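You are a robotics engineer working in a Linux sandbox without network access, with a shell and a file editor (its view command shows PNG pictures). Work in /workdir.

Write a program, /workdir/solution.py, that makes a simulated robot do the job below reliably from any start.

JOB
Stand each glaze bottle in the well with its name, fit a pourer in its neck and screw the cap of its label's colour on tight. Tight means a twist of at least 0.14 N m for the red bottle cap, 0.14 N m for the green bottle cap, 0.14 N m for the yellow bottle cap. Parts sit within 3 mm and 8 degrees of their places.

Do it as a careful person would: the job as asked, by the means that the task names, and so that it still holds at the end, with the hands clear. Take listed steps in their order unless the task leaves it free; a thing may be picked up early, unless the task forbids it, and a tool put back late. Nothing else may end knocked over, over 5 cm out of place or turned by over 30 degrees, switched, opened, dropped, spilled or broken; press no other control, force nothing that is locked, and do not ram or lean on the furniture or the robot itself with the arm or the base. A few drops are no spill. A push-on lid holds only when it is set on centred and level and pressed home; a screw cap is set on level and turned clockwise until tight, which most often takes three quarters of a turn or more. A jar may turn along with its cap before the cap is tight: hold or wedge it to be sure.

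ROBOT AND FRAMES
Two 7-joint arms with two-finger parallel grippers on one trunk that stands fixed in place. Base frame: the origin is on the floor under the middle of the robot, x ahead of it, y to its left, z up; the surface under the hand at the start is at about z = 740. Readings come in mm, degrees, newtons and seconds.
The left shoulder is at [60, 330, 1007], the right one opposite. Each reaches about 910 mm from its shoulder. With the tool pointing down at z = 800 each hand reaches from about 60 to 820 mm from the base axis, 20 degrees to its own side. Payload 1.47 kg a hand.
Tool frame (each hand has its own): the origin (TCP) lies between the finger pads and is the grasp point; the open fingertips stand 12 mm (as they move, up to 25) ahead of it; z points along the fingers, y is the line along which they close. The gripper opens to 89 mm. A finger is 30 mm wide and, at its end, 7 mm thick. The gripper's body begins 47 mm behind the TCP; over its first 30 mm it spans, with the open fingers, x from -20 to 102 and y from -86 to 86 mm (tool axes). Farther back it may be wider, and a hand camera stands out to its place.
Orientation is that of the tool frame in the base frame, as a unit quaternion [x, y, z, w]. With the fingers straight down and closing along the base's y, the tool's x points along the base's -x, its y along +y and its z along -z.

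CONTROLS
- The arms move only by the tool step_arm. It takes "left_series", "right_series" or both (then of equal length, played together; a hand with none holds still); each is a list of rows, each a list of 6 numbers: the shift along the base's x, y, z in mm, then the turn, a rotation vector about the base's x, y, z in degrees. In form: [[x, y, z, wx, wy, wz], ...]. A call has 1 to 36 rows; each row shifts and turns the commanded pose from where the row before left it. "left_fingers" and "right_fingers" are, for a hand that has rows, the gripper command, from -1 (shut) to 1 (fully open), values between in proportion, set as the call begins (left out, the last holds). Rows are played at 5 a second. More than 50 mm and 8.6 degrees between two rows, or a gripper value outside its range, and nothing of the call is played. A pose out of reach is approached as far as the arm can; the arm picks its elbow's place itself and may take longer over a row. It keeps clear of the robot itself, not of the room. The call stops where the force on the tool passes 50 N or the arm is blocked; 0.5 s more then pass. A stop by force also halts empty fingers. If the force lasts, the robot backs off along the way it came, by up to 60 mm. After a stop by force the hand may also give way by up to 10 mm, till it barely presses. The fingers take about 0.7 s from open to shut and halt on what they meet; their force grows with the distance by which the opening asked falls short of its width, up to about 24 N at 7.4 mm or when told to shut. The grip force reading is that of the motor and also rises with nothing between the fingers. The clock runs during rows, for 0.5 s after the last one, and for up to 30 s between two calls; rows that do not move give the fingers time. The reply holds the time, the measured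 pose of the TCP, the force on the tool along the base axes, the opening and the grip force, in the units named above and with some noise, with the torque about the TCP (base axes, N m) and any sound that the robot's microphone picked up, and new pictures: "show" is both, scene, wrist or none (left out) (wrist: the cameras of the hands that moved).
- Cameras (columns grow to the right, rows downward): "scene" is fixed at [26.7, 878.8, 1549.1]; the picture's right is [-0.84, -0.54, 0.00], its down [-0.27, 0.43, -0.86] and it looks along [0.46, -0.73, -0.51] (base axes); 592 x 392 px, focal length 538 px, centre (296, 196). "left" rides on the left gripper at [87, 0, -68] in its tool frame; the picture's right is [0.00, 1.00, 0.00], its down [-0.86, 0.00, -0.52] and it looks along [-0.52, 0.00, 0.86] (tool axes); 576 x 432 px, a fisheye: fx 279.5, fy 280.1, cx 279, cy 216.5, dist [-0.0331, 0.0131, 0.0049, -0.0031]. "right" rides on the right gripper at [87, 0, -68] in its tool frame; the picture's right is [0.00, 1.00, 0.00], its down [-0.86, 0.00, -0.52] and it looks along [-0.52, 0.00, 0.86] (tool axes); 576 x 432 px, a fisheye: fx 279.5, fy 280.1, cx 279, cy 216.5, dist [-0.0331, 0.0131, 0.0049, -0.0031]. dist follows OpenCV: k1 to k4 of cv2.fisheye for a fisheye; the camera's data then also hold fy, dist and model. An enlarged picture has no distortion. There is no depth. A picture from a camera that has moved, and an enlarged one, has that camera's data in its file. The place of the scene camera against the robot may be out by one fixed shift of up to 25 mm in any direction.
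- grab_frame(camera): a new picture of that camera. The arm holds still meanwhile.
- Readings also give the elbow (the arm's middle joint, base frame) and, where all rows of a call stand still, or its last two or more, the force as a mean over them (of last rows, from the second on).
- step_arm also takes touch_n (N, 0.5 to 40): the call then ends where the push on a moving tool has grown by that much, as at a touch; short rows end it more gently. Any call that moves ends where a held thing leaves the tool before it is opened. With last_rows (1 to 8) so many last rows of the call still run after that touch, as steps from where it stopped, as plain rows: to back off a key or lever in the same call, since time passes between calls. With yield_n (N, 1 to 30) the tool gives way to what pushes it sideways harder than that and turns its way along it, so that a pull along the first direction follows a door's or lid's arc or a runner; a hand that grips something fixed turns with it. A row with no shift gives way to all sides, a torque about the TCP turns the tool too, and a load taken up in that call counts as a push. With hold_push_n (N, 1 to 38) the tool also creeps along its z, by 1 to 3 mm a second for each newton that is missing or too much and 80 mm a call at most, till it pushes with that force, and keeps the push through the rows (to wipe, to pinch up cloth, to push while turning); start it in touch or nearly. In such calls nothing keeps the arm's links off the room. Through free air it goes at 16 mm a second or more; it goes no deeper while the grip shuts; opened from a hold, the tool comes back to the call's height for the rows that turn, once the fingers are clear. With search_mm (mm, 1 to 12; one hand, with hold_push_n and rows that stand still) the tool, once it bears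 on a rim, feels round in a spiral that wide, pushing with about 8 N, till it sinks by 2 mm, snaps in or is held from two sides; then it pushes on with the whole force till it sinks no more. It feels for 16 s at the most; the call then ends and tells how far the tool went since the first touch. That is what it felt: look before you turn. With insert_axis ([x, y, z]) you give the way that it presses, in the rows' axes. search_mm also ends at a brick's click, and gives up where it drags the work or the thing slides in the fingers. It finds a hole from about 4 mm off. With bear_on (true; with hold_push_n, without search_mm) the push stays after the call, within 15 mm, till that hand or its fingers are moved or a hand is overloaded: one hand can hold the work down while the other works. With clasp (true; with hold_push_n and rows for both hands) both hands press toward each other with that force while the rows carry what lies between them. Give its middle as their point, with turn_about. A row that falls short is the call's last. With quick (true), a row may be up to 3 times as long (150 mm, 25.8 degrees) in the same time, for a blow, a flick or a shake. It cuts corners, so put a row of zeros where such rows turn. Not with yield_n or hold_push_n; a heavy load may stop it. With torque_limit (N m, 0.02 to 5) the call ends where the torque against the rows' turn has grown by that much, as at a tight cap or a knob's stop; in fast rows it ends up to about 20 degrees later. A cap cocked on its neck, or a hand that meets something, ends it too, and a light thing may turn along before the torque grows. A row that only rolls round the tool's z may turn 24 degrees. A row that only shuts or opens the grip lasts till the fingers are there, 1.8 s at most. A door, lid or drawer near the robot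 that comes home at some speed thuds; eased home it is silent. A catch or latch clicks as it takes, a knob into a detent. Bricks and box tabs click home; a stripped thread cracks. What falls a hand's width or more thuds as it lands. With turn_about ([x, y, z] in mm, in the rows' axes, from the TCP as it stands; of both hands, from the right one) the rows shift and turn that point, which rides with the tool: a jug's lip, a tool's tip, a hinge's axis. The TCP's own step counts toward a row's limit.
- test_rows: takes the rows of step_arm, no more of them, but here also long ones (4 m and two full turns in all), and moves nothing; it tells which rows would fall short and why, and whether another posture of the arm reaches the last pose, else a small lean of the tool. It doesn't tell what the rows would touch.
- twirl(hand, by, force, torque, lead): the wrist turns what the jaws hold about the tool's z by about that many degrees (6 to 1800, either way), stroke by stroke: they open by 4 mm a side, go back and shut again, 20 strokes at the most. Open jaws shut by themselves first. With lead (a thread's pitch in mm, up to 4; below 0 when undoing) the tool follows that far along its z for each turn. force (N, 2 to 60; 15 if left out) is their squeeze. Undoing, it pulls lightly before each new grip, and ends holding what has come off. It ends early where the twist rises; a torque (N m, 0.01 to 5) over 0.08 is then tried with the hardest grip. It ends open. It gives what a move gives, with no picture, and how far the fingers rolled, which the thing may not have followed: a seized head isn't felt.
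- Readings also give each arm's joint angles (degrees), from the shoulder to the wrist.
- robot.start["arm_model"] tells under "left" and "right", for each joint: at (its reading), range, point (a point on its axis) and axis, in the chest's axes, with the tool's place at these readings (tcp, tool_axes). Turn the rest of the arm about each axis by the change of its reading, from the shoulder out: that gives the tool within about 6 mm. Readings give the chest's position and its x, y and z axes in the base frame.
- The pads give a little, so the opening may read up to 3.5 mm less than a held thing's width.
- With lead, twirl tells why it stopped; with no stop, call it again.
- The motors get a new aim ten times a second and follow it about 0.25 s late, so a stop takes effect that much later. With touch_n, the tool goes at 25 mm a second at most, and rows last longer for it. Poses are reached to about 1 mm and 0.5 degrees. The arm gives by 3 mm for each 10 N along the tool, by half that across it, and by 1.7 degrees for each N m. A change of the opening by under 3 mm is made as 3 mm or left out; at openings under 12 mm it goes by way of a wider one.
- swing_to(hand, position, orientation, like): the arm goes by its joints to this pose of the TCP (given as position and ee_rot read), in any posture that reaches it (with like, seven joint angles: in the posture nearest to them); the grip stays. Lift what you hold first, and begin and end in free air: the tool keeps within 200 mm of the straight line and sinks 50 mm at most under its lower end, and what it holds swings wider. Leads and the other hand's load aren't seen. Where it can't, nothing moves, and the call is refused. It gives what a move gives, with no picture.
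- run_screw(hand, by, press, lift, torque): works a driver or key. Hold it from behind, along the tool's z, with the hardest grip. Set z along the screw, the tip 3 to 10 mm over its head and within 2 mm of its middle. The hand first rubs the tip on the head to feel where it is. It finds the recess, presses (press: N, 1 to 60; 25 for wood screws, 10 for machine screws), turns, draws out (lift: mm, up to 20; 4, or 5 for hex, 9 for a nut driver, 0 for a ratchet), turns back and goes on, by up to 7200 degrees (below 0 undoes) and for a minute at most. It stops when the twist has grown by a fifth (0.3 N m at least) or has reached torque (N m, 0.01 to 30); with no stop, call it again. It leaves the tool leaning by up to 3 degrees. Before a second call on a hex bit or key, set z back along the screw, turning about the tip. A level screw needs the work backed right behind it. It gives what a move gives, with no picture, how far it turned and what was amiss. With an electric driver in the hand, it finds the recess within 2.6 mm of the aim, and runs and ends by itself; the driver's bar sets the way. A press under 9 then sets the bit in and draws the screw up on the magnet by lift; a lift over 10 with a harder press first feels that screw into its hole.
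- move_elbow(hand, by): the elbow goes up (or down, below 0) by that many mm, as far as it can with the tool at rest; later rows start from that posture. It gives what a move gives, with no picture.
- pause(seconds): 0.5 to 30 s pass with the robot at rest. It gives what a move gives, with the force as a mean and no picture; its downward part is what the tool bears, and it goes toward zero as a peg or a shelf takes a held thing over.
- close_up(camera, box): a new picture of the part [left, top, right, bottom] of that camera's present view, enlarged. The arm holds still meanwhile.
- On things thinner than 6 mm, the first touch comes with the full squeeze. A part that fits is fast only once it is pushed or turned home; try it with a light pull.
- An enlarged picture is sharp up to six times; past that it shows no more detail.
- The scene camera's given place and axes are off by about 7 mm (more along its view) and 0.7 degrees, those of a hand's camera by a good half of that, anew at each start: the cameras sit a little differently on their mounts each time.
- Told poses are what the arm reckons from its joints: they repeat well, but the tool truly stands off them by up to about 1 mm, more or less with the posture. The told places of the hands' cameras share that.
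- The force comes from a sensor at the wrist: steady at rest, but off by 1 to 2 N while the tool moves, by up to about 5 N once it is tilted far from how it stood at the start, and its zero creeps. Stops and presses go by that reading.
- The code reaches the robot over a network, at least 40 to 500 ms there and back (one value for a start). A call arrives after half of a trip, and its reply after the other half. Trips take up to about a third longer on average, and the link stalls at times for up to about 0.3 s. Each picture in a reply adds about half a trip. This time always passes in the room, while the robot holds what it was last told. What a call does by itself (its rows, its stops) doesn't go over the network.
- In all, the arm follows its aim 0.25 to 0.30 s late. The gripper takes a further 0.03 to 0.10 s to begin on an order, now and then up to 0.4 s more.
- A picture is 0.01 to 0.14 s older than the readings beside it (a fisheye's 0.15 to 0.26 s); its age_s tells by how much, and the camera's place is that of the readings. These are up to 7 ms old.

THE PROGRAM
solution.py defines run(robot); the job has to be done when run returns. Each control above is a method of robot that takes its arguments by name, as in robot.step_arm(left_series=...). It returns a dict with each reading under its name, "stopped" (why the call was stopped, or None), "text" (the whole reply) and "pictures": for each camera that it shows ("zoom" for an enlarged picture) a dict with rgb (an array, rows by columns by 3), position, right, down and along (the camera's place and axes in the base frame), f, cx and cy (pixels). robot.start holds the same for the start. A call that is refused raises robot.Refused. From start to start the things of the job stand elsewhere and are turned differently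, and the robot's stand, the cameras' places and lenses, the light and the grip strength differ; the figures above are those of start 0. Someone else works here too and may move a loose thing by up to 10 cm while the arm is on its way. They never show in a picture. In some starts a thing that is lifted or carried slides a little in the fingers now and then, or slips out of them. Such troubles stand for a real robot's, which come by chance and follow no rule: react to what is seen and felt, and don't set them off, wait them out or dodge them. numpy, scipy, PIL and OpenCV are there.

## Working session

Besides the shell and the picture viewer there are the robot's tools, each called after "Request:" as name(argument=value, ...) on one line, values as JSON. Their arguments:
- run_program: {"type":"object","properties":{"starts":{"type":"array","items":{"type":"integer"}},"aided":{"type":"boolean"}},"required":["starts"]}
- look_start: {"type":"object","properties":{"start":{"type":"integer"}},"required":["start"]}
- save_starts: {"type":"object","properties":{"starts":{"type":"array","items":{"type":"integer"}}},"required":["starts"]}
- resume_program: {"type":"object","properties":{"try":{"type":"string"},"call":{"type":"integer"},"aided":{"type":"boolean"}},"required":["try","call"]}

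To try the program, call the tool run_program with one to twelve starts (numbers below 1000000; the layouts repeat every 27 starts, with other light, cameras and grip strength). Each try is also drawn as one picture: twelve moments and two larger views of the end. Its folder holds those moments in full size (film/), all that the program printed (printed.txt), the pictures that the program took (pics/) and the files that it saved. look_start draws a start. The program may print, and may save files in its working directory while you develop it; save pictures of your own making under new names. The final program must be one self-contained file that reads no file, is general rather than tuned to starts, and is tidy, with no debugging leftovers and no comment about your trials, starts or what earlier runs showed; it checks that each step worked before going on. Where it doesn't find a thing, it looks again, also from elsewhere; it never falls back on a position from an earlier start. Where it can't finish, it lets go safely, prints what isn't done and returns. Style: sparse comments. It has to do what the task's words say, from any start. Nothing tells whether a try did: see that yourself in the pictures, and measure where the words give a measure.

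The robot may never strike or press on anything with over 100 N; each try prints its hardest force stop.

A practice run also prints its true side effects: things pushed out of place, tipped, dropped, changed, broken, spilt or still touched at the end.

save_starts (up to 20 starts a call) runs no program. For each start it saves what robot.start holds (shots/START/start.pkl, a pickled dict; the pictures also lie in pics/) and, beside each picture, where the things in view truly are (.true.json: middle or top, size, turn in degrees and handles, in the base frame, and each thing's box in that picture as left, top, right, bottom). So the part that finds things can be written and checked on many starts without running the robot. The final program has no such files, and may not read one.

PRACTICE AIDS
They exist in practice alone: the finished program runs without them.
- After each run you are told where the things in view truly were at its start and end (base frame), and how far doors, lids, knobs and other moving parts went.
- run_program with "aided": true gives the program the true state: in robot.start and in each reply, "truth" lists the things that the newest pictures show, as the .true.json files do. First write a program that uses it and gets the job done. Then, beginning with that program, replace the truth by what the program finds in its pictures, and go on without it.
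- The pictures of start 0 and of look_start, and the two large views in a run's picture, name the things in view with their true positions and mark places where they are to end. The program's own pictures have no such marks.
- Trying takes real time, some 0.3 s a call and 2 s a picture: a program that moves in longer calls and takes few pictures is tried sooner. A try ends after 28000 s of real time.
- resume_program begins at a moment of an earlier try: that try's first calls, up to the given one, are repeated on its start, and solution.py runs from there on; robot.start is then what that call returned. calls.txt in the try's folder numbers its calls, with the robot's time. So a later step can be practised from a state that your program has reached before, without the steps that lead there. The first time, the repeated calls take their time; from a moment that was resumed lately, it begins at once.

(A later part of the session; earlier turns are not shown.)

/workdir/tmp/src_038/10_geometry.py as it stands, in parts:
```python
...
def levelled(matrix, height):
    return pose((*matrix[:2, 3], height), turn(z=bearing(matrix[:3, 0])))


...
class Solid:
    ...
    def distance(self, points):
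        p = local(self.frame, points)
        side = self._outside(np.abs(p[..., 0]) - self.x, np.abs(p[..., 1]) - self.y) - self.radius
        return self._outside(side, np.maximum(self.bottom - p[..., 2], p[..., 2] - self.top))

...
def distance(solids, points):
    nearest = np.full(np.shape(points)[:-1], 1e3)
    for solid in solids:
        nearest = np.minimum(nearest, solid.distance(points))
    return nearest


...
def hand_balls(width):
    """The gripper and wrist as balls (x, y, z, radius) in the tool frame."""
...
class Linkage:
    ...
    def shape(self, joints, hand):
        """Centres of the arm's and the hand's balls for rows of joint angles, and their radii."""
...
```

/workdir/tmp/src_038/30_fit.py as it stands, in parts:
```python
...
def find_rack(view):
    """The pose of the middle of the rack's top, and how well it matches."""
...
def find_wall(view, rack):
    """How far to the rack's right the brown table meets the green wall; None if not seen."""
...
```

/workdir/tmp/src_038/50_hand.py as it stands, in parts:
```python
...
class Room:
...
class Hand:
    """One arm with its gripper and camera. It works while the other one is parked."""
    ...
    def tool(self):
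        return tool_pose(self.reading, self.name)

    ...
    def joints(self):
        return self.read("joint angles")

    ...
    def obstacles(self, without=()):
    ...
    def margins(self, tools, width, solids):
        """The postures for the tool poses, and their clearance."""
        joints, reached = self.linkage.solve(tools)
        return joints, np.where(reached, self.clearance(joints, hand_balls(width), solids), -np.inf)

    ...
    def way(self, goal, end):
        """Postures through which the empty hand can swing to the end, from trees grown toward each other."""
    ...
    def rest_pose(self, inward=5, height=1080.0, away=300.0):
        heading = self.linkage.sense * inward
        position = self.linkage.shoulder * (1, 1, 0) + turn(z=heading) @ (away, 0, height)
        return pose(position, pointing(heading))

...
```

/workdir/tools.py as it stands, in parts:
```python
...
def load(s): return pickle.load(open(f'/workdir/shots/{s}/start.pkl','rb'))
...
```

View /workdir/runs/038_start502/film.png

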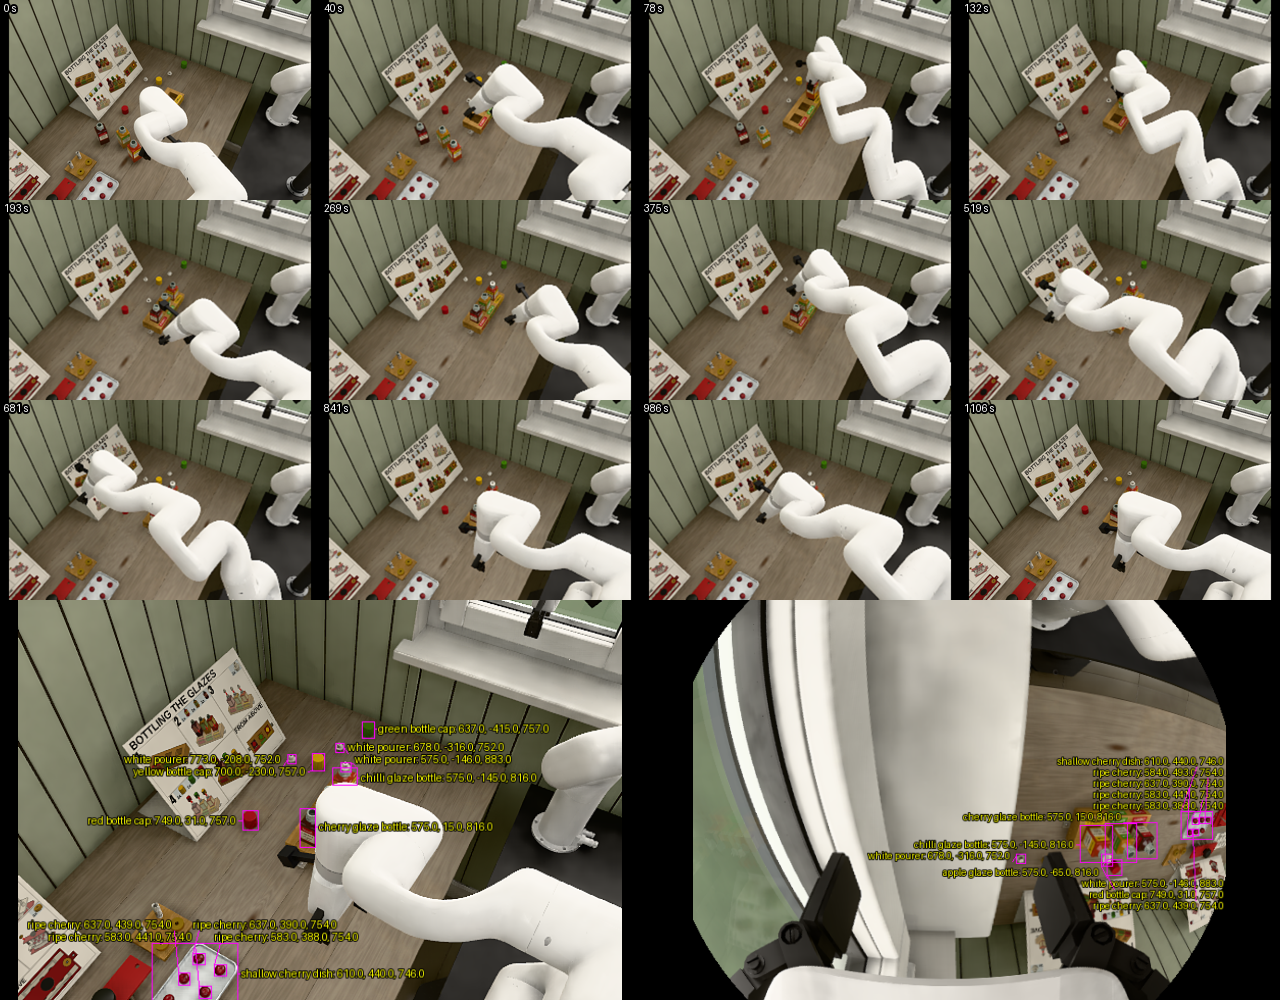

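```bash
cd /workdir && cat src/20_view.py src/30_fit.py; head -70 runs/038_start502/calls.txt | cut -c1-150; ls runs/038_start502/pics | head -80 | tr '\n' ' '
```

```text
# ---------------------------------------------------------------- pictures

# An edge's cue: the mix of red, green and blue that is higher on its inner side.
ANY = np.zeros(3)
BRIGHT = np.array([1.0, 1.0, 1.0]) / 3
WARM = np.array([0.6, 0.3, -1.0])
HUE = {"red": np.array([0.8, -1.0, 0.0]), "green": np.array([-1.0, 1.0, -0.1]),
       "yellow": np.array([0.4, 0.5, -1.0])}


class View:
    """A hand camera's picture; its place is the tool's pose times the camera's mount."""

    def __init__(self, picture, tool, mount, width=OPEN):
        self.rgb = cv2.GaussianBlur(picture["rgb"].astype(np.float32), (0, 0), 0.6)
        self.focal = np.array([picture["f"], picture.get("fy", picture["f"])])
        self.centre = np.array([picture["cx"], picture["cy"]]) - 0.5
        self.lens = picture["dist"] if picture.get("model") == "fisheye" else None
        self.tool, self.frame, self.width = tool, tool @ mount, width

    @property
    def eye(self):
        return self.frame[:3, 3]

    def pixels(self, seen):
        if self.lens is None:
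            return self.centre + self.focal * seen[..., :2] / np.maximum(seen[..., 2:], 1.0)
        angle = np.arctan2(length(seen[..., :2]), seen[..., 2])
        radius = angle * np.polyval(np.r_[self.lens[::-1], 1], np.minimum(angle, 1.3) ** 2)
        return self.centre + self.focal * unit(seen[..., :2]) * radius[..., None]

    def colours_at(self, pixels):
        flat = pixels.reshape(-1, pixels.shape[-2], 2).astype(np.float32)
        colours = cv2.remap(self.rgb, flat, None, cv2.INTER_LINEAR, borderMode=cv2.BORDER_REPLICATE)
        return colours.reshape(*pixels.shape[:-1], 3)

    def colours(self, points):
        return self.colours_at(self.pixels(local(self.frame, points)))

    def shows(self, points):
        """Which points lie in the picture and are not behind the gripper."""
        seen = local(self.frame, points)
        pixels = self.pixels(seen)
        inside = np.all((pixels > 2) & (pixels < np.array(self.rgb.shape[1::-1]) - 3), -1)
        inside &= unit(seen)[..., 2] > 0.52
        eye, far = local(self.tool, self.eye), local(self.tool, points)
        tip, a = fingertip(self.width), self.width / 2
        for x in (15.5, 0.0, -15.5):
            share = (x - eye[0]) / np.minimum(far[..., 0] - eye[0], -1e-6)
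            crossing = eye + share[..., None] * (far - eye)
            y, z = np.abs(crossing[..., 1]), crossing[..., 2]
            finger = (y > a - 0.5) & (y < a + 10 + 0.6 * (tip - z)) & (z < tip + 1.5)
            inside &= ~((share < 1) & (finger | (z < -44)))
        return inside


def tint(colours):
    """Log brightness, red over green and green over blue."""
    r, g, b = np.moveaxis(np.log(np.asarray(colours) + 4.0), -1, 0)
    return np.stack([(r + g) / 2, r - g, g - b], -1)


def blueness(tints):
    return tints @ (1.0, -0.5, -1.0)


def mesh(low, high, step, z):
    x, y = np.meshgrid(np.arange(low[0], high[0], step), np.arange(low[1], high[1], step), indexing="ij")
    return np.dstack([x, y, np.full_like(x, z)])


def camera_pose(picture):
    axes = np.c_[picture["right"], picture["down"], picture["along"]]
    return pose(picture["position"], turn(*rotvec(axes)))


def tool_pose(reading, name):
    return pose(reading[name + "_position"], Rotation.from_quat(reading[name + "_ee_rot"]).as_matrix())


# ---------------------------------------------------------------- fitting outlines to pictures
# An outline is an array of edge samples: point, direction along, direction outward, cue.

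def edge_samples(points, along, outward, cue):
    return np.stack(np.broadcast_arrays(points, along, outward, cue), 1).astype(float)


def line(start, end, outward, cue, step=3.0):
    start, end = np.array(start, float), np.array(end, float)
    count = max(2, int(length(end - start) / step))
    shares = (np.arange(count) + 0.5) / count
    return edge_samples(start + np.outer(shares, end - start), unit(end - start), outward, cue)


def rectangle(centre, u, v, cue, step=3.0):
    centre, u, v = np.array([centre, u, v], float)
    return np.concatenate([line(centre + a - b, centre + a + b, unit(a), cue, step)
                           for a, b in ((u, v), (-u, v), (v, u), (-v, u))])


def spokes(count):
    angles = (np.arange(count) + 0.5) * 2 * np.pi / count
    return np.c_[np.cos(angles), np.sin(angles), np.zeros(count)]


def circle(radius, z, cue, count=40):
    outward = spokes(count)
    return edge_samples(radius * outward + z * UP, np.cross(UP, outward), outward, cue)


def trace(view, frame, edges, reach):
    """Looks across each edge sample for the picture's edge, up to `reach` mm to either side."""
    seen = local(view.frame, place(frame, edges[:, 0]))
    rotation = view.frame[:3, :3].T @ frame[:3, :3]
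    pixels = view.pixels(seen)
    along, outward = (unit(view.pixels(seen + 0.1 * edges[:, k] @ rotation.T) - pixels) for k in (1, 2))
    normal = along[:, ::-1] * (1, -1)
    normal *= np.where(np.sum(normal * outward, 1, keepdims=True) < 0, -1, 1)
    scale = view.focal[0] / np.median(length(seen))
    span = int(reach * scale) + 3
    steps = np.arange(-span, span + 1.0)
    probes = pixels[:, None] + steps[:, None] * normal[:, None]
    colours = sum(view.colours_at(probes + side * along[:, None]) for side in (-1.5, 0, 1.5)) / 3
    drop = -ndimage.gaussian_filter1d(colours, 1.0, axis=1, order=1, mode="nearest")
    cues = edges[:, None, 3]
    slope = np.where(cues.any(-1), np.sum(drop * cues, -1), 0.6 * length(drop))
    slope /= colours.max(2).mean(1, keepdims=True) + 20
    best = 1 + np.argmax((slope * (1 - 0.5 * (steps / span) ** 2))[:, 1:-1], 1)
    before, peak, after = (slope[np.arange(len(edges)), best + k] for k in (-1, 0, 1))
    offset = steps[best] + np.clip((after - before) / (4 * peak - 2 * before - 2 * after + 1e-9), -1, 1)
    return pixels + offset[:, None] * normal, normal / scale, peak > 0.02


def fit(views, outline, arrange, slack, reaches, solids=()):
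    """Adjusts a state till the outline lies on the pictures' edges.

    arrange(state) gives the thing's pose and may move the views; slack tells how far each
    number may be off. Returns the pose and the share of the outline that was found.
    """
    def misses(state):
        frame = arrange(state)
        return np.concatenate([np.sum((view.pixels(local(view.frame, place(frame, points))) - at) * normal, 1)
                               for view, points, at, normal, _ in traces])

    slack = np.array(slack, float)
    state = np.zeros(len(slack))
    for reach in reaches:
        frame, traces = arrange(state), []
        for view in views:
            edges = outline(local(frame, view.eye))
            points = place(frame, edges[:, 0])
            edges = edges[view.shows(points) & in_sight(points, view.eye, solids)]
            if len(edges) >= 8:
                traces.append((view, edges[:, 0], *trace(view, frame, edges, reach)))
        if not traces:
            return frame, 0.0
        found = np.concatenate([entry[-1] for entry in traces])
        miss = misses(state)
        jacobian = np.array([misses(state + 0.01 * axis) - miss for axis in np.eye(len(slack))]).T / 0.01
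        step = np.zeros(len(slack))
        for spread in (1.0, 0.5, 0.3, 0.2, 0.2):
            weight = 3.0 * found / (1 + ((miss + jacobian @ step) / (spread * reach + 0.1)) ** 2) ** 2
            step = -np.linalg.solve((jacobian.T * weight) @ jacobian + np.diag(slack ** -2),
                                    jacobian.T @ (weight * miss) + state / slack ** 2)
        state = state + step
    share = np.mean(found & (np.abs(misses(state)) < 0.5 * reaches[-1]))
    return arrange(state), share


def facing(edges, eye):
    """Which edge samples have the eye on their outer side."""
    return np.sum((eye - edges[:, 0]) * edges[:, 2], 1) > 0


def rack_outline(eye):
    border = rectangle((0, 0, 0), (RACK_HALF[0], 0, 0), (0, RACK_HALF[1], 0), WARM, 6)
    wells = [rectangle((0, y, 0), (WELL_HALF, 0, 0), (0, WELL_HALF, 0), -BRIGHT) for y in WELL_PLACES]
    return np.concatenate([border[~facing(border, eye)], *wells])


def table_tint(view):
    points = mesh(view.eye[:2] - 250, view.eye[:2] + 250, 6.0, TABLE)
    tints = tint(view.colours(points))[view.shows(points)]
    plain = (np.abs(tints[:, 1] - 0.13) < 0.11) & (np.abs(tints[:, 2] - 0.22) < 0.2) & (tints[:, 0] > 3.6)
    return np.median(tints[plain], 0) if plain.sum() > 50 else np.array([4.7, 0.12, 0.21])


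def find_rack(view):
    """The pose of the middle of the rack's top, and how well it matches."""
    step = 4.0
    points = mesh((200, -700), (950, 600), step, TABLE + RACK_HEIGHT)
    light, red, yellow = np.moveaxis(tint(view.colours(points)) - table_tint(view), -1, 0)
    wood = (yellow > 0.35) & (red > 0.05) & (red < 0.55) & (light > -0.25)
    wood = np.where(view.shows(points), wood, 0.3).astype(np.float32)
    window = mesh((-160, -160), (161, 161), step, 0.0)
    best = (0.0, np.eye(4))
    for yaw in range(-30, 31, 5):
        x, y, _ = np.moveaxis(np.abs(window @ turn(z=yaw)), -1, 0)
        top = (x < RACK_HALF[0]) & (y < RACK_HALF[1])
        wells = top & (x < WELL_HALF) & (np.abs(wrap(y, WELL_PLACES[0])) < WELL_HALF)
        around = (x < RACK_HALF[0] + 20) & (y < RACK_HALF[1] + 20) & ~top
        top &= ~wells
        kernel = top / top.sum() - 0.6 * wells / wells.sum() - 0.4 * around / around.sum()
        score = cv2.filter2D(wood, -1, kernel.astype(np.float32))
        if score.max() > best[0]:
            best = (score.max(), pose(points[np.unravel_index(score.argmax(), score.shape)], turn(z=yaw)))
    fits = [fit([view], rack_outline, lambda state: best[1] @ pose((0, y, 0)) @ nudge(state),
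                (9, 9, 5, 0.3, 0.3, 3), (10, 7, 4, 2.5)) for y in WELL_PLACES]
    return max(fits, key=lambda result: result[1])


def find_wall(view, rack):
    """How far to the rack's right the brown table meets the green wall; None if not seen."""
    step, band = 2.0, 20
    strip = mesh((-200, -750), (300, -200), step, -RACK_HEIGHT)
    points = place(rack, strip)
    shown = view.shows(points)
    redness = np.clip(tint(view.colours(points))[..., 1] - table_tint(view)[1], -0.2, 0.05)
    profile = (redness * shown).sum(0) / np.maximum(shown.sum(0), 1)
    rise = np.convolve(profile, np.r_[np.ones(band), -np.ones(band)] / band, "same")
    rise *= ndimage.minimum_filter1d(shown.sum(0), 2 * band, mode="constant") > 30
    return -strip[0, rise.argmax(), 1] if rise.max() > 0.06 else None


def find_leaflet(views, rack):
    """The pose of the middle of the leaflet's lower front edge; None if not seen."""
    step = 3.0
    points = place(rack, mesh((100, -380), (460, 380), step, -RACK_HEIGHT))
    shown = np.array([view.shows(points) for view in views])
    white = np.array([blueness(tint(view.colours(points)) - table_tint(view)) > 0.25 for view in views])
    white = (((white & shown).sum(0) + 0.05) / (shown.sum(0) + 0.1)).astype(np.float32)
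    window = mesh((-90, -246), (91, 247), step, 0.0)
    best = (0.4, None)
    for yaw in np.arange(-15, 15.1, 1.0):
        x, y, _ = np.moveaxis(window @ turn(z=yaw), -1, 0)
        sheet = (x > 0) & (x < 12) & (np.abs(y) < LEAFLET_HALF)
        around = (x > -12) & (x < 12) & (np.abs(y) < LEAFLET_HALF + 25) & ~sheet
        score = cv2.filter2D(white, -1, (sheet / sheet.sum() - around / around.sum()).astype(np.float32))
        if score.max() > best[0]:
            best = (score.max(), pose(points[np.unravel_index(score.argmax(), score.shape)],
                                      rack[:3, :3] @ turn(z=yaw)))
    return best[1]


def nearest_tint(view, points, tints):
    seen = np.median(tint(view.colours(points)).reshape(-1, 3), 0) - table_tint(view)
    return min(tints, key=lambda name: length(seen - tints[name]))


def read_wells(view, rack):
    """The place of each well along the rack, by the colour of its name plate."""
    plates = {"red": (-0.3, 1.2, -0.2), "green": (0.0, -0.55, 0.8), "yellow": (0.55, 0.1, 1.4)}
    return {nearest_tint(view, place(rack, mesh((-44, y - 27), (-29, y + 28), 2.0, 0.0)), plates): y
            for y in WELL_PLACES}
1 1.4 s move_elbow
2 2.4 s move_elbow
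3 6.8 s swing_to
4 10.5 s swing_to
5 11.7 s pause
6 11.8 s close_up
7 15.7 s swing_to
8 16.9 s pause
9 17.0 s close_up
10 19.9 s swing_to
11 21.1 s pause
12 21.2 s close_up
13 23.6 s swing_to
14 24.8 s pause
15 24.9 s close_up
16 28.9 s swing_to
17 30.0 s pause
18 30.2 s close_up
19 34.1 s swing_to
20 35.3 s pause
21 35.5 s close_up
22 35.8 s close_up
23 36.2 s close_up
24 36.8 s close_up
25 37.5 s close_up
26 37.9 s close_up
27 40.3 s swing_to
28 41.5 s pause
29 41.7 s close_up
30 42.0 s close_up
31 42.9 s close_up
32 44.8 s swing_to
33 47.8 s swing_to
34 49.1 s step_arm
35 50.3 s pause
36 50.4 s close_up
37 52.9 s step_arm
38 54.1 s pause
39 54.3 s close_up
40 57.4 s step_arm
41 58.6 s pause
42 58.8 s close_up
43 60.5 s step_arm
44 62.4 s step_arm
45 63.5 s pause
46 63.7 s close_up
47 65.8 s step_arm
48 71.8 s step_arm
49 73.5 s step_arm
50 74.7 s pause
51 74.8 s close_up
52 75.2 s close_up
53 76.6 s step_arm
54 78.2 s step_arm
55 79.1 s step_arm
56 83.8 s step_arm
57 85.4 s step_arm
58 86.5 s pause
59 86.7 s close_up
60 88.7 s step_arm
61 89.8 s pause
62 90.0 s close_up
63 93.4 s swing_to
64 94.8 s step_arm
65 95.9 s pause
66 96.0 s close_up
67 98.5 s step_arm
68 99.7 s pause
69 99.9 s close_up
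70 102.8 s step_arm
000_left.json 000_left.png 000_right.json 000_right.png 000_scene.json 000_scene.png 007_zoom.json 007_zoom.png 011_zoom.json 011_zoom.png 015_zoom.json 015_zoom.png 018_zoom.json 018_zoom.png 022_zoom.json 022_zoom.png 026_zoom.json 026_zoom.png 027_zoom.json 027_zoom.png 028_zoom.json 028_zoom.png 029_zoom.json 029_zoom.png 030_zoom.json 030_zoom.png 031_zoom.json 031_zoom.png 035_zoom.json 035_zoom.png 036_zoom.json 036_zoom.png 037_zoom.json 037_zoom.png 043_zoom.json 043_zoom.png 047_zoom.json 047_zoom.png 051_zoom.json 051_zoom.png 055_zoom.json 055_zoom.png 062_zoom.json 062_zoom.png 063_zoom.json 063_zoom.png 072_zoom.json 072_zoom.png 076_zoom.json 076_zoom.png 081_zoom.json 081_zoom.png 084_zoom.json 084_zoom.png 088_zoom.json 088_zoom.png 093_zoom.json 093_zoom.png 099_zoom.json 099_zoom.png 100_zoom.json 100_zoom.png 111_zoom.json 111_zoom.png 114_zoom.json 114_zoom.png 119_zoom.json 119_zoom.png 122_zoom.json 122_zoom.png 126_zoom.json 126_zoom.png 130_zoom.json 130_zoom.png 134_zoom.json 134_zoom.png 135_zoom.json 135_zoom.png 144_zoom.json 144_zoom.png 
```

Request:
save_starts(starts=[502])

```text
shots/502: start.pkl, pics/000_scene.true.json, pics/000_right.true.json, pics/000_left.true.json
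```

```bash
cd /workdir && cat mock.py | head -120; cat lib.py | head -60; ls shots | wc -l; ls shots | tr '\n' ' '
```

```text
"""Offline planner test: a robot that follows commands exactly, with perfect perception."""
import glob,sys,pickle,time,os
os.environ['OMP_NUM_THREADS']=os.environ['OPENBLAS_NUM_THREADS']='1'
from tools import *
exec(''.join(open(f).read() for f in sorted(glob.glob('/workdir/src/*.py'))))
np.set_printoptions(precision=0,suppress=True,linewidth=170)
LOG=[]; KEEP={}
def note(*a): LOG.append(a)
class REC: n=0
class Robot:
    class Refused(Exception): pass
    def __init__(s,start): s.start=start; s.state=dict(start); s.L={h:Linkage(start,h) for h in('left','right')}
    def set(s,h,T,q=None):
        if q is None: q=s.L[h].solve([T])[0][0]
        s.state.update({h+'_position':T[:3,3],h+'_ee_rot':Rotation.from_matrix(T[:3,:3]).as_quat(),h+'_joint angles':q})
    def reply(s,stopped=None): return dict(s.state,stopped=stopped,**{'fingers rolled':1000})
    def pause(s,**k): return s.reply()
    def twirl(s,**k): return s.reply('torque')
    def swing_to(s,hand,position,orientation,like):
        q=np.array(s.state[hand+'_joint angles'],float); P=s.L[hand].chain(np.linspace(q,like,20))[2][:,:3,3]
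        d=length(P[:,None]-np.linspace(P[0],P[-1],40)).min(1).max(); sink=min(P[0,2],P[-1,2])-P[:,2].min()
        if d>180 or sink>40: LOG.append(('wide',round(d),round(sink),q,np.array(like)))
        s.set(hand,pose(position,Rotation.from_quat(orientation).as_matrix()),like); return s.reply()
    def step_arm(s,**k):
        for h,H in zip(('left','right'),s.job.hands):
            if h+'_series' in k:
                T=tool_pose(s.state,h); w=np.sum(k[h+'_series'],0)
                if k.get('touch_n')==10: w[2]+=8
                G=pose(T[:3,3]+w[:3],turn(*w[3:])@T[:3,:3])
                s.set(h,G,s.L[h].follow(np.array(s.state[h+'_joint angles'],float),[between(T,G,x) for x in np.linspace(0,1,2+int(length(w)/15))])[0][-1])
            if h+'_fingers' in k:
                w=(k[h+'_fingers']+1)*44.5
                s.state[h+'_width']=w or min(s.job.room.parts,key=lambda p:length((p.middle if p.fallen else place(p.frame,p.kind.hold*UP))-place(T,15*UP))).width
        return s.reply()
Hand.look=lambda *a:None
Scout.locate=lambda s,part,views:part.frame
Scout.measure_slide=lambda s,hand:0.
Scout.inspect=lambda *a:None
def search(s,kind,colour,near=None):
    if not s.room.lacks(kind,colour): return
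    p=s.room.lost[0]; p.fallen=lean(p.frame)>10; p.frame=shifted(p.frame,(TABLE-p.lowest)*UP)
    for point in s.lookouts(near):
        with suppress(Setback):
            min(s.hands,key=lambda hand:length(point-hand.linkage.shoulder)).overlook(point,400); break
    s.room.parts.append(p)
Scout.search=search
def fit(views,outline,arrange,slack,*a): return arrange(np.zeros(len(slack))),1.
ROOMS={}
for f in sorted(glob.glob('/workdir/runs/*/log.pkl'))[30:]:
    n=int(f.split('start')[1].split('/')[0])%27
    if n not in ROOMS and not os.path.exists('/workdir/tmp/rooms.pkl'):
        D=pickle.load(open(f,'rb'))
        if 'room' in D['keep']: ROOMS[n]=D['keep']['room']
if ROOMS: pickle.dump(ROOMS,open('/workdir/tmp/rooms.pkl','wb'))
ROOMS=pickle.load(open('/workdir/tmp/rooms.pkl','rb'))
def make(n):
    S=load(n); R=Robot(S); job=R.job=Job(R); room=job.room; del LOG[:]
    if n%27 in ROOMS: room.rack,room.wells,room.wall,room.leaflet=ROOMS[n%27]
    else:
        r=find_rack(job.hands[1].first_view)[0]; room.rack=pose((round((r[0,3]-25)/50)*50+25,round((r[1,3]-80+15)/50)*50-15,786))
        room.wells=dict(zip(COLOURS,WELL_PLACES)); room.wall=420; room.leaflet=room.rack@pose((250,0,-46))
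    for t in truth(n):
        w=t['name'].split(); K={'bottle':BOTTLE,'cap':CAP,'pourer':POURER}.get(w[-1])
        if K: room.parts.append(Part(K,{'cherry':'red','apple':'green','chilli':'yellow','white':None}.get(w[0],w[0]),pose((*t['centre'][:2],740),turn(z=t['yaw']*(K is BOTTLE)))))
    def survey():
        for h in job.hands: h.rack=room.rack; R.set(h.name,h.tool); h.call("pause"); h.parking=h.read("joint angles")
        for h in job.hands: h.park()
    job.scout.survey=survey
    return job
def play(job):
    import io,contextlib
    o=io.StringIO()
    with contextlib.redirect_stdout(o):
        try: job.survey(); job.work()
        except Setback as e: print(e)
        job.finish()
    return sorted(set(o.getvalue().strip().split('\n'))-{''})
def one(a):
    n,seed=a; job=make(n); what=''; t=time.time()
    if seed:
        rng=np.random.default_rng(abs(seed)*100+n); p=job.room.parts[rng.integers(9)]; home=p.middle.copy()
        for _ in range(100):
            f=shifted(p.frame,turn(z=rng.uniform(0,360))[:,0]*rng.uniform(50,100))
            if distance(job.room.solids([p])[1:],f[:3,3]+11*UP)>{BOTTLE:33,CAP:17,POURER:12}[p.kind]+15: p.frame=f; break
        what=f'{p} {p.frame[:2,3]} rel {p.frame[:2,3]-job.room.rack[:2,3]}'
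        if seed<0:
            base=p.middle.copy(); tilt=rng.choice(p.kind.leans)
            for _ in range(100):
                q=resting(p.kind,p.colour,home*(1,1,0)+740*UP+turn(z=rng.uniform(0,360))[:,0]*rng.uniform(0,70),rng.uniform(0,360),tilt)
                B=np.array(q.kind.bulk,float)
                if np.min(distance(job.room.solids([p])[1:],place(q.frame,B[:,:3]))-B[:,3])>2: break
            p.frame,p.fallen=q.frame,True
            what=f'{p} lean {tilt} head {bearing(p.frame[:3,2]):.0f} {p.middle[:2]} rel {p.middle[:2]-job.room.rack[:2,3]}'
    out=play(job)
    return n,seed,what,round(time.time()-t),sum(l[0]=='RELAY' for l in LOG),max([l[4]+l[5] for l in LOG if l[0]=='grasp']+[0]),[o for o in out if 'Not done' not in o][:3]+[l for l in LOG if l[0]=='wide' or l[0]=='way' and l[1]>60],any('Not done' in o for o in out)
if __name__=='__main__':
    import multiprocessing as mp
    seeds=eval(sys.argv[1]); ns=eval(sys.argv[2]) if len(sys.argv)>2 else range(27); T=[]
    for r in mp.Pool(os.cpu_count()).imap(one,[(n,s) for s in seeds for n in ns]):
        T.append(r[3])
        if r[4]>(r[1]<0)*(1+('180' in r[2] or '117' in r[2])) or r[6]: print(*r,flush=True)
    print(len(T),'runs, seconds',np.percentile(T,(50,100)))
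from tools import *
import glob
exec(''.join(open(f).read() for f in sorted(glob.glob('/workdir/src/[0-8]*.py'))))
np.set_printoptions(precision=2,suppress=True,linewidth=170)
def mkview(p,r=None,h=None,mount=None):
    r=r or p['reading']; h=h or p['cam']; T=tool_pose(r,h)
    return View(p,T,np.linalg.inv(T)@camera_pose(p) if mount is None else mount,r[h+'_width'])
def overlay(v,frame,outline,im=None,col=(0,255,255)):
    im=np.clip(v.rgb,0,255).astype(np.uint8) if im is None else im
    E=outline(local(frame,v.eye)); P=place(frame,E[:,0]); m=v.shows(P)
    for u,k in zip(v.pixels(local(v.frame,P)),m): cv2.circle(im,(int(round(u[0])),int(round(u[1]))),1,col if k else (255,0,255),-1)
    return im
def getrun(run):
    D=pickle.load(open(f'/workdir/runs/{run}/log.pkl','rb')); P=[]
    for n,c,r in D['log']:
        for a,p in r['pictures'].items():
            P.append(dict(p,reading=r,cam=c,file=sorted((f for f in glob.glob(f'/workdir/runs/{run}/pics/*.png') if '/000_' not in f),key=lambda f:int(f.split('/')[-1].split('_')[0]))[len(P)]))
    D['pics']=P; return D
def rgb(p):
    if p['rgb'] is None: p['rgb']=cv2.imread(p['file'])[...,::-1].copy()
    return p
SURV=['008_start0','008_start22']+[f'009_start{s}' for s in (1,4,7,9,12,16,20,23)]
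def callview(D,c):
    p=[p for p in D['pics'] if p['call']==c][0]; return mkview(rgb(p),mount=D['keep'][p['cam']][0])
def marks(v,b,reach=1.2,solids=(),w=320,h=400,f=1.5):
    E=b.outline(local(b.frame,v.eye)); P=place(b.frame,E[:,0]); m=v.shows(P)&in_sight(P,v.eye,solids); E=E[m]; P=P[m]
    at,n,ok=trace(v,b.frame,E,reach); u=v.pixels(local(v.frame,P)); good=ok&(abs(np.sum((u-at)*n,1))<.6)
    im=np.pad((255*(np.clip(v.rgb/255,0,1))**0.6).astype(np.uint8),((300,300),(300,300),(0,0)))
    lo=((u.min(0)+u.max(0))/2+300-(w/2,h/2)).astype(int); im=cv2.resize(im[lo[1]:lo[1]+h,lo[0]:lo[0]+w],None,fx=f,fy=f)
    for q,g,o in zip((u+300-lo+.5)*f-.5,good,ok): cv2.circle(im,tuple(np.round(q).astype(int).tolist()),1,(0,255,255) if g else (0,0,255) if o else (255,0,255),-1)
    return im
41
0 1 10 11 12 13 14 15 16 17 18 19 2 20 21 22 23 24 25 26 27 28 29 3 30 31 32 33 34 35 36 37 38 39 4 5 502 6 7 8 9 
```

```bash
cd /workdir && cat tools.py | head -40; cat > tmp/d1.py <<'E'
from lib import *
def note(*a): print(*a)
KEEP={}
class R: pass
r=R(); r.start=S=load(502)
room=Room(); L,Rr=hands=[Hand(r,n,room) for n in ('left','right')]; L.other,Rr.other=Rr,L
for h in hands: print(h.name,h.tool[:3,3],h.joints,S[h.name+'_elbow'])
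for h in (Rr,L):
    rack,share=find_rack(h.first_view); print(h.name,rack[:3,3],share)
    if share>.55: room.rack=levelled(rack,786)
print([find_wall(h.first_view,room.rack) for h in (Rr,L)])
room.wall=next(filter(None,[find_wall(h.first_view,room.rack) for h in (Rr,L)]))
h=Rr
c,rad=h.linkage.shape(h.joints[None],hand_balls(h.width))
for s in h.obstacles():
    d=s.distance(c)[0]-rad
    if d.min()<40: print(s.frame[:3,3],s.x,s.y,s.bottom,s.top,d.min(),d.argmin(),c[0,d.argmin()])
g=h.rest_pose(); print(g[:3,3],h.margins([g],h.width,h.obstacles()))
print(h.way(g,h.margins([g],h.width,h.obstacles())[0][0]))
ROOMS=pickle.load(open('/workdir/tmp/rooms.pkl','rb')); print(ROOMS[502%27][0][:3,3],ROOMS[502%27][2])
for n in range(40):
    s=load(n); print(n,np.round(s['right_position']),np.round(s['right_joint angles']), np.round(ROOMS[n%27][0][:2,3]) if n%27 in ROOMS else '')
E
PYTHONPATH=. python3 tmp/d1.py
```

```text
import pickle, json, numpy as np, cv2
def load(s): return pickle.load(open(f'/workdir/shots/{s}/start.pkl','rb'))
def truth(s):
    out={}
    for c in ('scene','left','right'):
        for t in json.load(open(f'/workdir/shots/{s}/pics/000_{c}.true.json'))['things']:
            out[(t['name'],tuple(t.get('centre',[])))]=t
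    return list(out.values())
def save(name,rgb): cv2.imwrite('/workdir/tmp/'+name,np.ascontiguousarray(rgb[...,::-1]) if rgb.ndim==3 else rgb)
def grid(ims,n):
    h=max(i.shape[0] for i in ims); w=max(i.shape[1] for i in ims)
    r=(len(ims)+n-1)//n
    G=np.zeros((r*h,n*w,3),np.uint8)
    for k,i in enumerate(ims):
        if i.ndim==2: i=np.dstack([i]*3)
        G[k//n*h:k//n*h+i.shape[0],k%n*w:k%n*w+i.shape[1]]=i
    return G
def pics(run):
    L=pickle.load(open(f'/workdir/runs/{run}/log.pkl','rb'))
    return [dict(p,reading=r,cam=c) for n,c,r in L for p in r['pictures'].values()]
from base import proj
def ray(c,uv):
    uv=np.asarray(uv,float)
    x=(uv[...,0]-c['cx'])/c['f']; y=(uv[...,1]-c['cy'])/c.get('fy',c['f'])
    if c.get('model')=='fisheye':
        d=np.hypot(x,y)+1e-12; t=d.copy(); k=c['dist']
        for i in range(8): t=d/(1+k[0]*t**2+k[1]*t**4+k[2]*t**6+k[3]*t**8)
        q=np.stack([x/d*np.sin(t),y/d*np.sin(t),np.cos(t)],-1)
    else:
        q=np.stack([x,y,np.ones_like(x)],-1); q/=np.linalg.norm(q,axis=-1,keepdims=True)
    return q@np.array([c['right'],c['down'],c['along']])
def hit(c,uv,val,ax=2):
    d=ray(c,uv); return c['position']+d*((val-c['position'][ax])/d[...,ax])[...,None]
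def tri(obs):
    A=np.zeros((3,3));b=np.zeros(3)
    for c,uv in obs:
        d=ray(c,uv);M=np.eye(3)-np.outer(d,d);A+=M;b+=M@c['position']
    return np.linalg.solve(A,b)
def ortho(c,z,x0=200,x1=1100,y0=-700,y1=500,s=2.):
    X,Y=np.meshgrid(np.arange(x1,x0,-s),np.arange(y1,y0,-s),indexing='ij')Traceback (most recent call last):
  File "/workdir/tmp/d1.py", line 1, in <module>
    from lib import *
  File "/workdir/lib.py", line 1, in <module>
    from tools import *
  File "/workdir/tools.py", line 1, in <module>
    import pickle, json, numpy as np, cv2
ModuleNotFoundError: No module named 'cv2'
```

View /workdir/shots/502/pics/000_right.png

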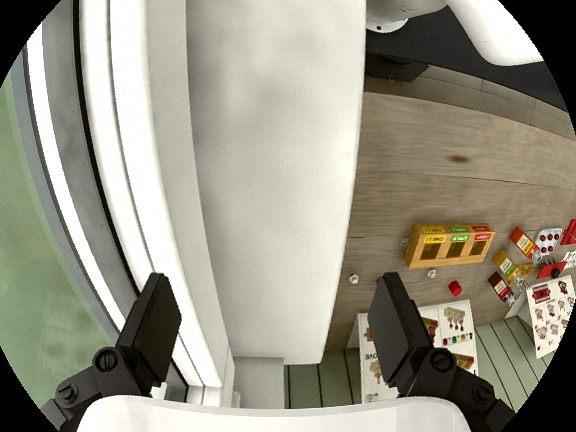

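```bash
cd /workdir && PYTHONPATH=.:$PYTHONPATH python3 tmp/d1.py
```

```text
left [ 440.1  262.1 1013. ] [  74.9  -32.6  -52.8  125.9  -26.2   76.7 -146.6] [66.0, 467.1, 1271.1]
right [ 292.4 -509.5 1173.5] [-45.7 -31.2   4.9 111.1   2.7 100.1 138.9] [-10.9, -250.0, 1285.0]
right [578.83 -71.21 784.31] 0.9047619047619048
left [572.62 -66.27 786.31] 0.9872881355932204
[np.float64(288.0), np.float64(426.0)]
[ 419.58 -553.32  786.  ] 750.0 200 -100 250 23.34959506660175 0 [ 117.46 -274.08 1007.  ]
[ 137.4  -501.56  786.  ] 467.5 200 205 255 -26.650404933398164 0 [ 117.46 -274.08 1007.  ]
[ 119.13 -623.45  786.  ] 450.0 200 0 1200 -174.06139260540078 86 [ 292.72 -589.59 1242.72]
[  94.43 -576.29  786.  ] 35.0 200 535 700 -50.817171448206835 7 [ 119.47 -439.1  1402.51]
[  60.23 -329.98 1007.  ] 0 0 -400 -90 36.0 0 [ 117.46 -274.08 1007.  ]
[ 359.09 -303.83 1080.  ] (array([[ 25.55, -36.18, -14.34, 129.24,  -8.43,  86.12,   9.49]]), array([-110.51]))Traceback (most recent call last):
  File "/workdir/tmp/d1.py", line 19, in <module>
    print(h.way(g,h.margins([g],h.width,h.obstacles())[0][0]))
          ~~~~~^^^^^^^^^^^^^^^^^^^^^^^^^^^^^^^^^^^^^^^^^^^^^^
  File "<string>", line 980, in way
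NameError: name 'note' is not defined. Did you mean: 'None'?
```

View /workdir/shots/502/pics/000_scene.png

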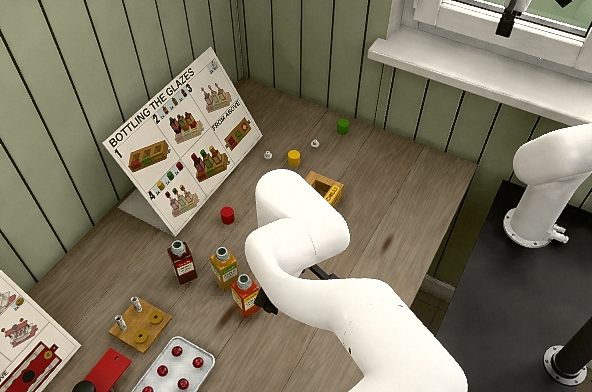

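Request:
save_starts(starts=[1000,1001,1002,1003,1004,1005,1006,1007,1008,1009,1010,1011,1012,1013,1014,1015,1016,1017,1018,1019])

```text
shots/1000: start.pkl, pics/000_scene.true.json, pics/000_right.true.json, pics/000_left.true.json
shots/1001: start.pkl, pics/000_scene.true.json, pics/000_right.true.json, pics/000_left.true.json
shots/1002: start.pkl, pics/000_scene.true.json, pics/000_right.true.json, pics/000_left.true.json
shots/1003: start.pkl, pics/000_scene.true.json, pics/000_right.true.json, pics/000_left.true.json
shots/1004: start.pkl, pics/000_scene.true.json, pics/000_right.true.json, pics/000_left.true.json
shots/1005: start.pkl, pics/000_scene.true.json, pics/000_right.true.json, pics/000_left.true.json
shots/1006: start.pkl, pics/000_scene.true.json, pics/000_right.true.json, pics/000_left.true.json
shots/1007: start.pkl, pics/000_scene.true.json, pics/000_right.true.json, pics/000_left.true.json
shots/1008: start.pkl, pics/000_scene.true.json, pics/000_right.true.json, pics/000_left.true.json
shots/1009: start.pkl, pics/000_scene.true.json, pics/000_right.true.json, pics/000_left.true.json
shots/1010: start.pkl, pics/000_scene.true.json, pics/000_right.true.json, pics/000_left.true.json
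shots/1011: start.pkl, pics/000_scene.true.json, pics/000_right.true.json, pics/000_left.true.json
shots/1012: start.pkl, pics/000_scene.true.json, pics/000_right.true.json, pics/000_left.true.json
shots/1013: start.pkl, pics/000_scene.true.json, pics/000_right.true.json, pics/000_left.true.json
shots/1014: start.pkl, pics/000_scene.true.json, pics/000_right.true.json, pics/000_left.true.json
shots/1015: start.pkl, pics/000_scene.true.json, pics/000_right.true.json, pics/000_left.true.json
shots/1016: start.pkl, pics/000_scene.true.json, pics/000_right.true.json, pics/000_left.true.json
shots/1017: start.pkl, pics/000_scene.true.json, pics/000_right.true.json, pics/000_left.true.json
shots/1018: start.pkl, pics/000_scene.true.json, pics/000_right.true.json, pics/000_left.true.json
shots/1019: start.pkl, pics/000_scene.true.json, pics/000_right.true.json, pics/000_left.true.json
```

Request:
save_starts(starts=[1020,1021,1022,1023,1024,1025,1026,1027,1028,1029,1030,1031,1032,1033,1034,1035,1036,1037,1038,1039])

```text
shots/1020: start.pkl, pics/000_scene.true.json, pics/000_right.true.json, pics/000_left.true.json
shots/1021: start.pkl, pics/000_scene.true.json, pics/000_right.true.json, pics/000_left.true.json
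shots/1022: start.pkl, pics/000_scene.true.json, pics/000_right.true.json, pics/000_left.true.json
shots/1023: start.pkl, pics/000_scene.true.json, pics/000_right.true.json, pics/000_left.true.json
shots/1024: start.pkl, pics/000_scene.true.json, pics/000_right.true.json, pics/000_left.true.json
shots/1025: start.pkl, pics/000_scene.true.json, pics/000_right.true.json, pics/000_left.true.json
shots/1026: start.pkl, pics/000_scene.true.json, pics/000_right.true.json, pics/000_left.true.json
shots/1027: start.pkl, pics/000_scene.true.json, pics/000_right.true.json, pics/000_left.true.json
shots/1028: start.pkl, pics/000_scene.true.json, pics/000_right.true.json, pics/000_left.true.json
shots/1029: start.pkl, pics/000_scene.true.json, pics/000_right.true.json, pics/000_left.true.json
shots/1030: start.pkl, pics/000_scene.true.json, pics/000_right.true.json, pics/000_left.true.json
shots/1031: start.pkl, pics/000_scene.true.json, pics/000_right.true.json, pics/000_left.true.json
shots/1032: start.pkl, pics/000_scene.true.json, pics/000_right.true.json, pics/000_left.true.json
shots/1033: start.pkl, pics/000_scene.true.json, pics/000_right.true.json, pics/000_left.true.json
shots/1034: start.pkl, pics/000_scene.true.json, pics/000_right.true.json, pics/000_left.true.json
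shots/1035: start.pkl, pics/000_scene.true.json, pics/000_right.true.json, pics/000_left.true.json
shots/1036: start.pkl, pics/000_scene.true.json, pics/000_right.true.json, pics/000_left.true.json
shots/1037: start.pkl, pics/000_scene.true.json, pics/000_right.true.json, pics/000_left.true.json
shots/1038: start.pkl, pics/000_scene.true.json, pics/000_right.true.json, pics/000_left.true.json
shots/1039: start.pkl, pics/000_scene.true.json, pics/000_right.true.json, pics/000_left.true.json
```

Request:
save_starts(starts=[1040,1041,1042,1043,1044,1045,1046,1047,1048,1049,1050,1051,1052,1053,1054,1055,1056,1057,1058,1059])

```text
shots/1040: start.pkl, pics/000_scene.true.json, pics/000_right.true.json, pics/000_left.true.json
shots/1041: start.pkl, pics/000_scene.true.json, pics/000_right.true.json, pics/000_left.true.json
shots/1042: start.pkl, pics/000_scene.true.json, pics/000_right.true.json, pics/000_left.true.json
shots/1043: start.pkl, pics/000_scene.true.json, pics/000_right.true.json, pics/000_left.true.json
shots/1044: start.pkl, pics/000_scene.true.json, pics/000_right.true.json, pics/000_left.true.json
shots/1045: start.pkl, pics/000_scene.true.json, pics/000_right.true.json, pics/000_left.true.json
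shots/1046: start.pkl, pics/000_scene.true.json, pics/000_right.true.json, pics/000_left.true.json
shots/1047: start.pkl, pics/000_scene.true.json, pics/000_right.true.json, pics/000_left.true.json
shots/1048: start.pkl, pics/000_scene.true.json, pics/000_right.true.json, pics/000_left.true.json
shots/1049: start.pkl, pics/000_scene.true.json, pics/000_right.true.json, pics/000_left.true.json
shots/1050: start.pkl, pics/000_scene.true.json, pics/000_right.true.json, pics/000_left.true.json
shots/1051: start.pkl, pics/000_scene.true.json, pics/000_right.true.json, pics/000_left.true.json
shots/1052: start.pkl, pics/000_scene.true.json, pics/000_right.true.json, pics/000_left.true.json
shots/1053: start.pkl, pics/000_scene.true.json, pics/000_right.true.json, pics/000_left.true.json
shots/1054: start.pkl, pics/000_scene.true.json, pics/000_right.true.json, pics/000_left.true.json
shots/1055: start.pkl, pics/000_scene.true.json, pics/000_right.true.json, pics/000_left.true.json
shots/1056: start.pkl, pics/000_scene.true.json, pics/000_right.true.json, pics/000_left.true.json
shots/1057: start.pkl, pics/000_scene.true.json, pics/000_right.true.json, pics/000_left.true.json
shots/1058: start.pkl, pics/000_scene.true.json, pics/000_right.true.json, pics/000_left.true.json
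shots/1059: start.pkl, pics/000_scene.true.json, pics/000_right.true.json, pics/000_left.true.json
```

Request:
save_starts(starts=[1060,1061,1062,1063,1064,1065,1066,1067,1068,1069,1070,1071,1072,1073,1074,1075,1076,1077,1078,1079])

```text
shots/1060: start.pkl, pics/000_scene.true.json, pics/000_right.true.json, pics/000_left.true.json
shots/1061: start.pkl, pics/000_scene.true.json, pics/000_right.true.json, pics/000_left.true.json
shots/1062: start.pkl, pics/000_scene.true.json, pics/000_right.true.json, pics/000_left.true.json
shots/1063: start.pkl, pics/000_scene.true.json, pics/000_right.true.json, pics/000_left.true.json
shots/1064: start.pkl, pics/000_scene.true.json, pics/000_right.true.json, pics/000_left.true.json
shots/1065: start.pkl, pics/000_scene.true.json, pics/000_right.true.json, pics/000_left.true.json
shots/1066: start.pkl, pics/000_scene.true.json, pics/000_right.true.json, pics/000_left.true.json
shots/1067: start.pkl, pics/000_scene.true.json, pics/000_right.true.json, pics/000_left.true.json
shots/1068: start.pkl, pics/000_scene.true.json, pics/000_right.true.json, pics/000_left.true.json
shots/1069: start.pkl, pics/000_scene.true.json, pics/000_right.true.json, pics/000_left.true.json
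shots/1070: start.pkl, pics/000_scene.true.json, pics/000_right.true.json, pics/000_left.true.json
shots/1071: start.pkl, pics/000_scene.true.json, pics/000_right.true.json, pics/000_left.true.json
shots/1072: start.pkl, pics/000_scene.true.json, pics/000_right.true.json, pics/000_left.true.json
shots/1073: start.pkl, pics/000_scene.true.json, pics/000_right.true.json, pics/000_left.true.json
shots/1074: start.pkl, pics/000_scene.true.json, pics/000_right.true.json, pics/000_left.true.json
shots/1075: start.pkl, pics/000_scene.true.json, pics/000_right.true.json, pics/000_left.true.json
shots/1076: start.pkl, pics/000_scene.true.json, pics/000_right.true.json, pics/000_left.true.json
shots/1077: start.pkl, pics/000_scene.true.json, pics/000_right.true.json, pics/000_left.true.json
shots/1078: start.pkl, pics/000_scene.true.json, pics/000_right.true.json, pics/000_left.true.json
shots/1079: start.pkl, pics/000_scene.true.json, pics/000_right.true.json, pics/000_left.true.json
```

Request:
save_starts(starts=[1080,1081,1082,1083,1084,1085,1086,1087,1088,1089,1090,1091,1092,1093,1094,1095,1096,1097,1098,1099])

```text
shots/1080: start.pkl, pics/000_scene.true.json, pics/000_right.true.json, pics/000_left.true.json
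shots/1081: start.pkl, pics/000_scene.true.json, pics/000_right.true.json, pics/000_left.true.json
shots/1082: start.pkl, pics/000_scene.true.json, pics/000_right.true.json, pics/000_left.true.json
shots/1083: start.pkl, pics/000_scene.true.json, pics/000_right.true.json, pics/000_left.true.json
shots/1084: start.pkl, pics/000_scene.true.json, pics/000_right.true.json, pics/000_left.true.json
shots/1085: start.pkl, pics/000_scene.true.json, pics/000_right.true.json, pics/000_left.true.json
shots/1086: start.pkl, pics/000_scene.true.json, pics/000_right.true.json, pics/000_left.true.json
shots/1087: start.pkl, pics/000_scene.true.json, pics/000_right.true.json, pics/000_left.true.json
shots/1088: start.pkl, pics/000_scene.true.json, pics/000_right.true.json, pics/000_left.true.json
shots/1089: start.pkl, pics/000_scene.true.json, pics/000_right.true.json, pics/000_left.true.json
shots/1090: start.pkl, pics/000_scene.true.json, pics/000_right.true.json, pics/000_left.true.json
shots/1091: start.pkl, pics/000_scene.true.json, pics/000_right.true.json, pics/000_left.true.json
shots/1092: start.pkl, pics/000_scene.true.json, pics/000_right.true.json, pics/000_left.true.json
shots/1093: start.pkl, pics/000_scene.true.json, pics/000_right.true.json, pics/000_left.true.json
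shots/1094: start.pkl, pics/000_scene.true.json, pics/000_right.true.json, pics/000_left.true.json
shots/1095: start.pkl, pics/000_scene.true.json, pics/000_right.true.json, pics/000_left.true.json
shots/1096: start.pkl, pics/000_scene.true.json, pics/000_right.true.json, pics/000_left.true.json
shots/1097: start.pkl, pics/000_scene.true.json, pics/000_right.true.json, pics/000_left.true.json
shots/1098: start.pkl, pics/000_scene.true.json, pics/000_right.true.json, pics/000_left.true.json
shots/1099: start.pkl, pics/000_scene.true.json, pics/000_right.true.json, pics/000_left.true.json
```

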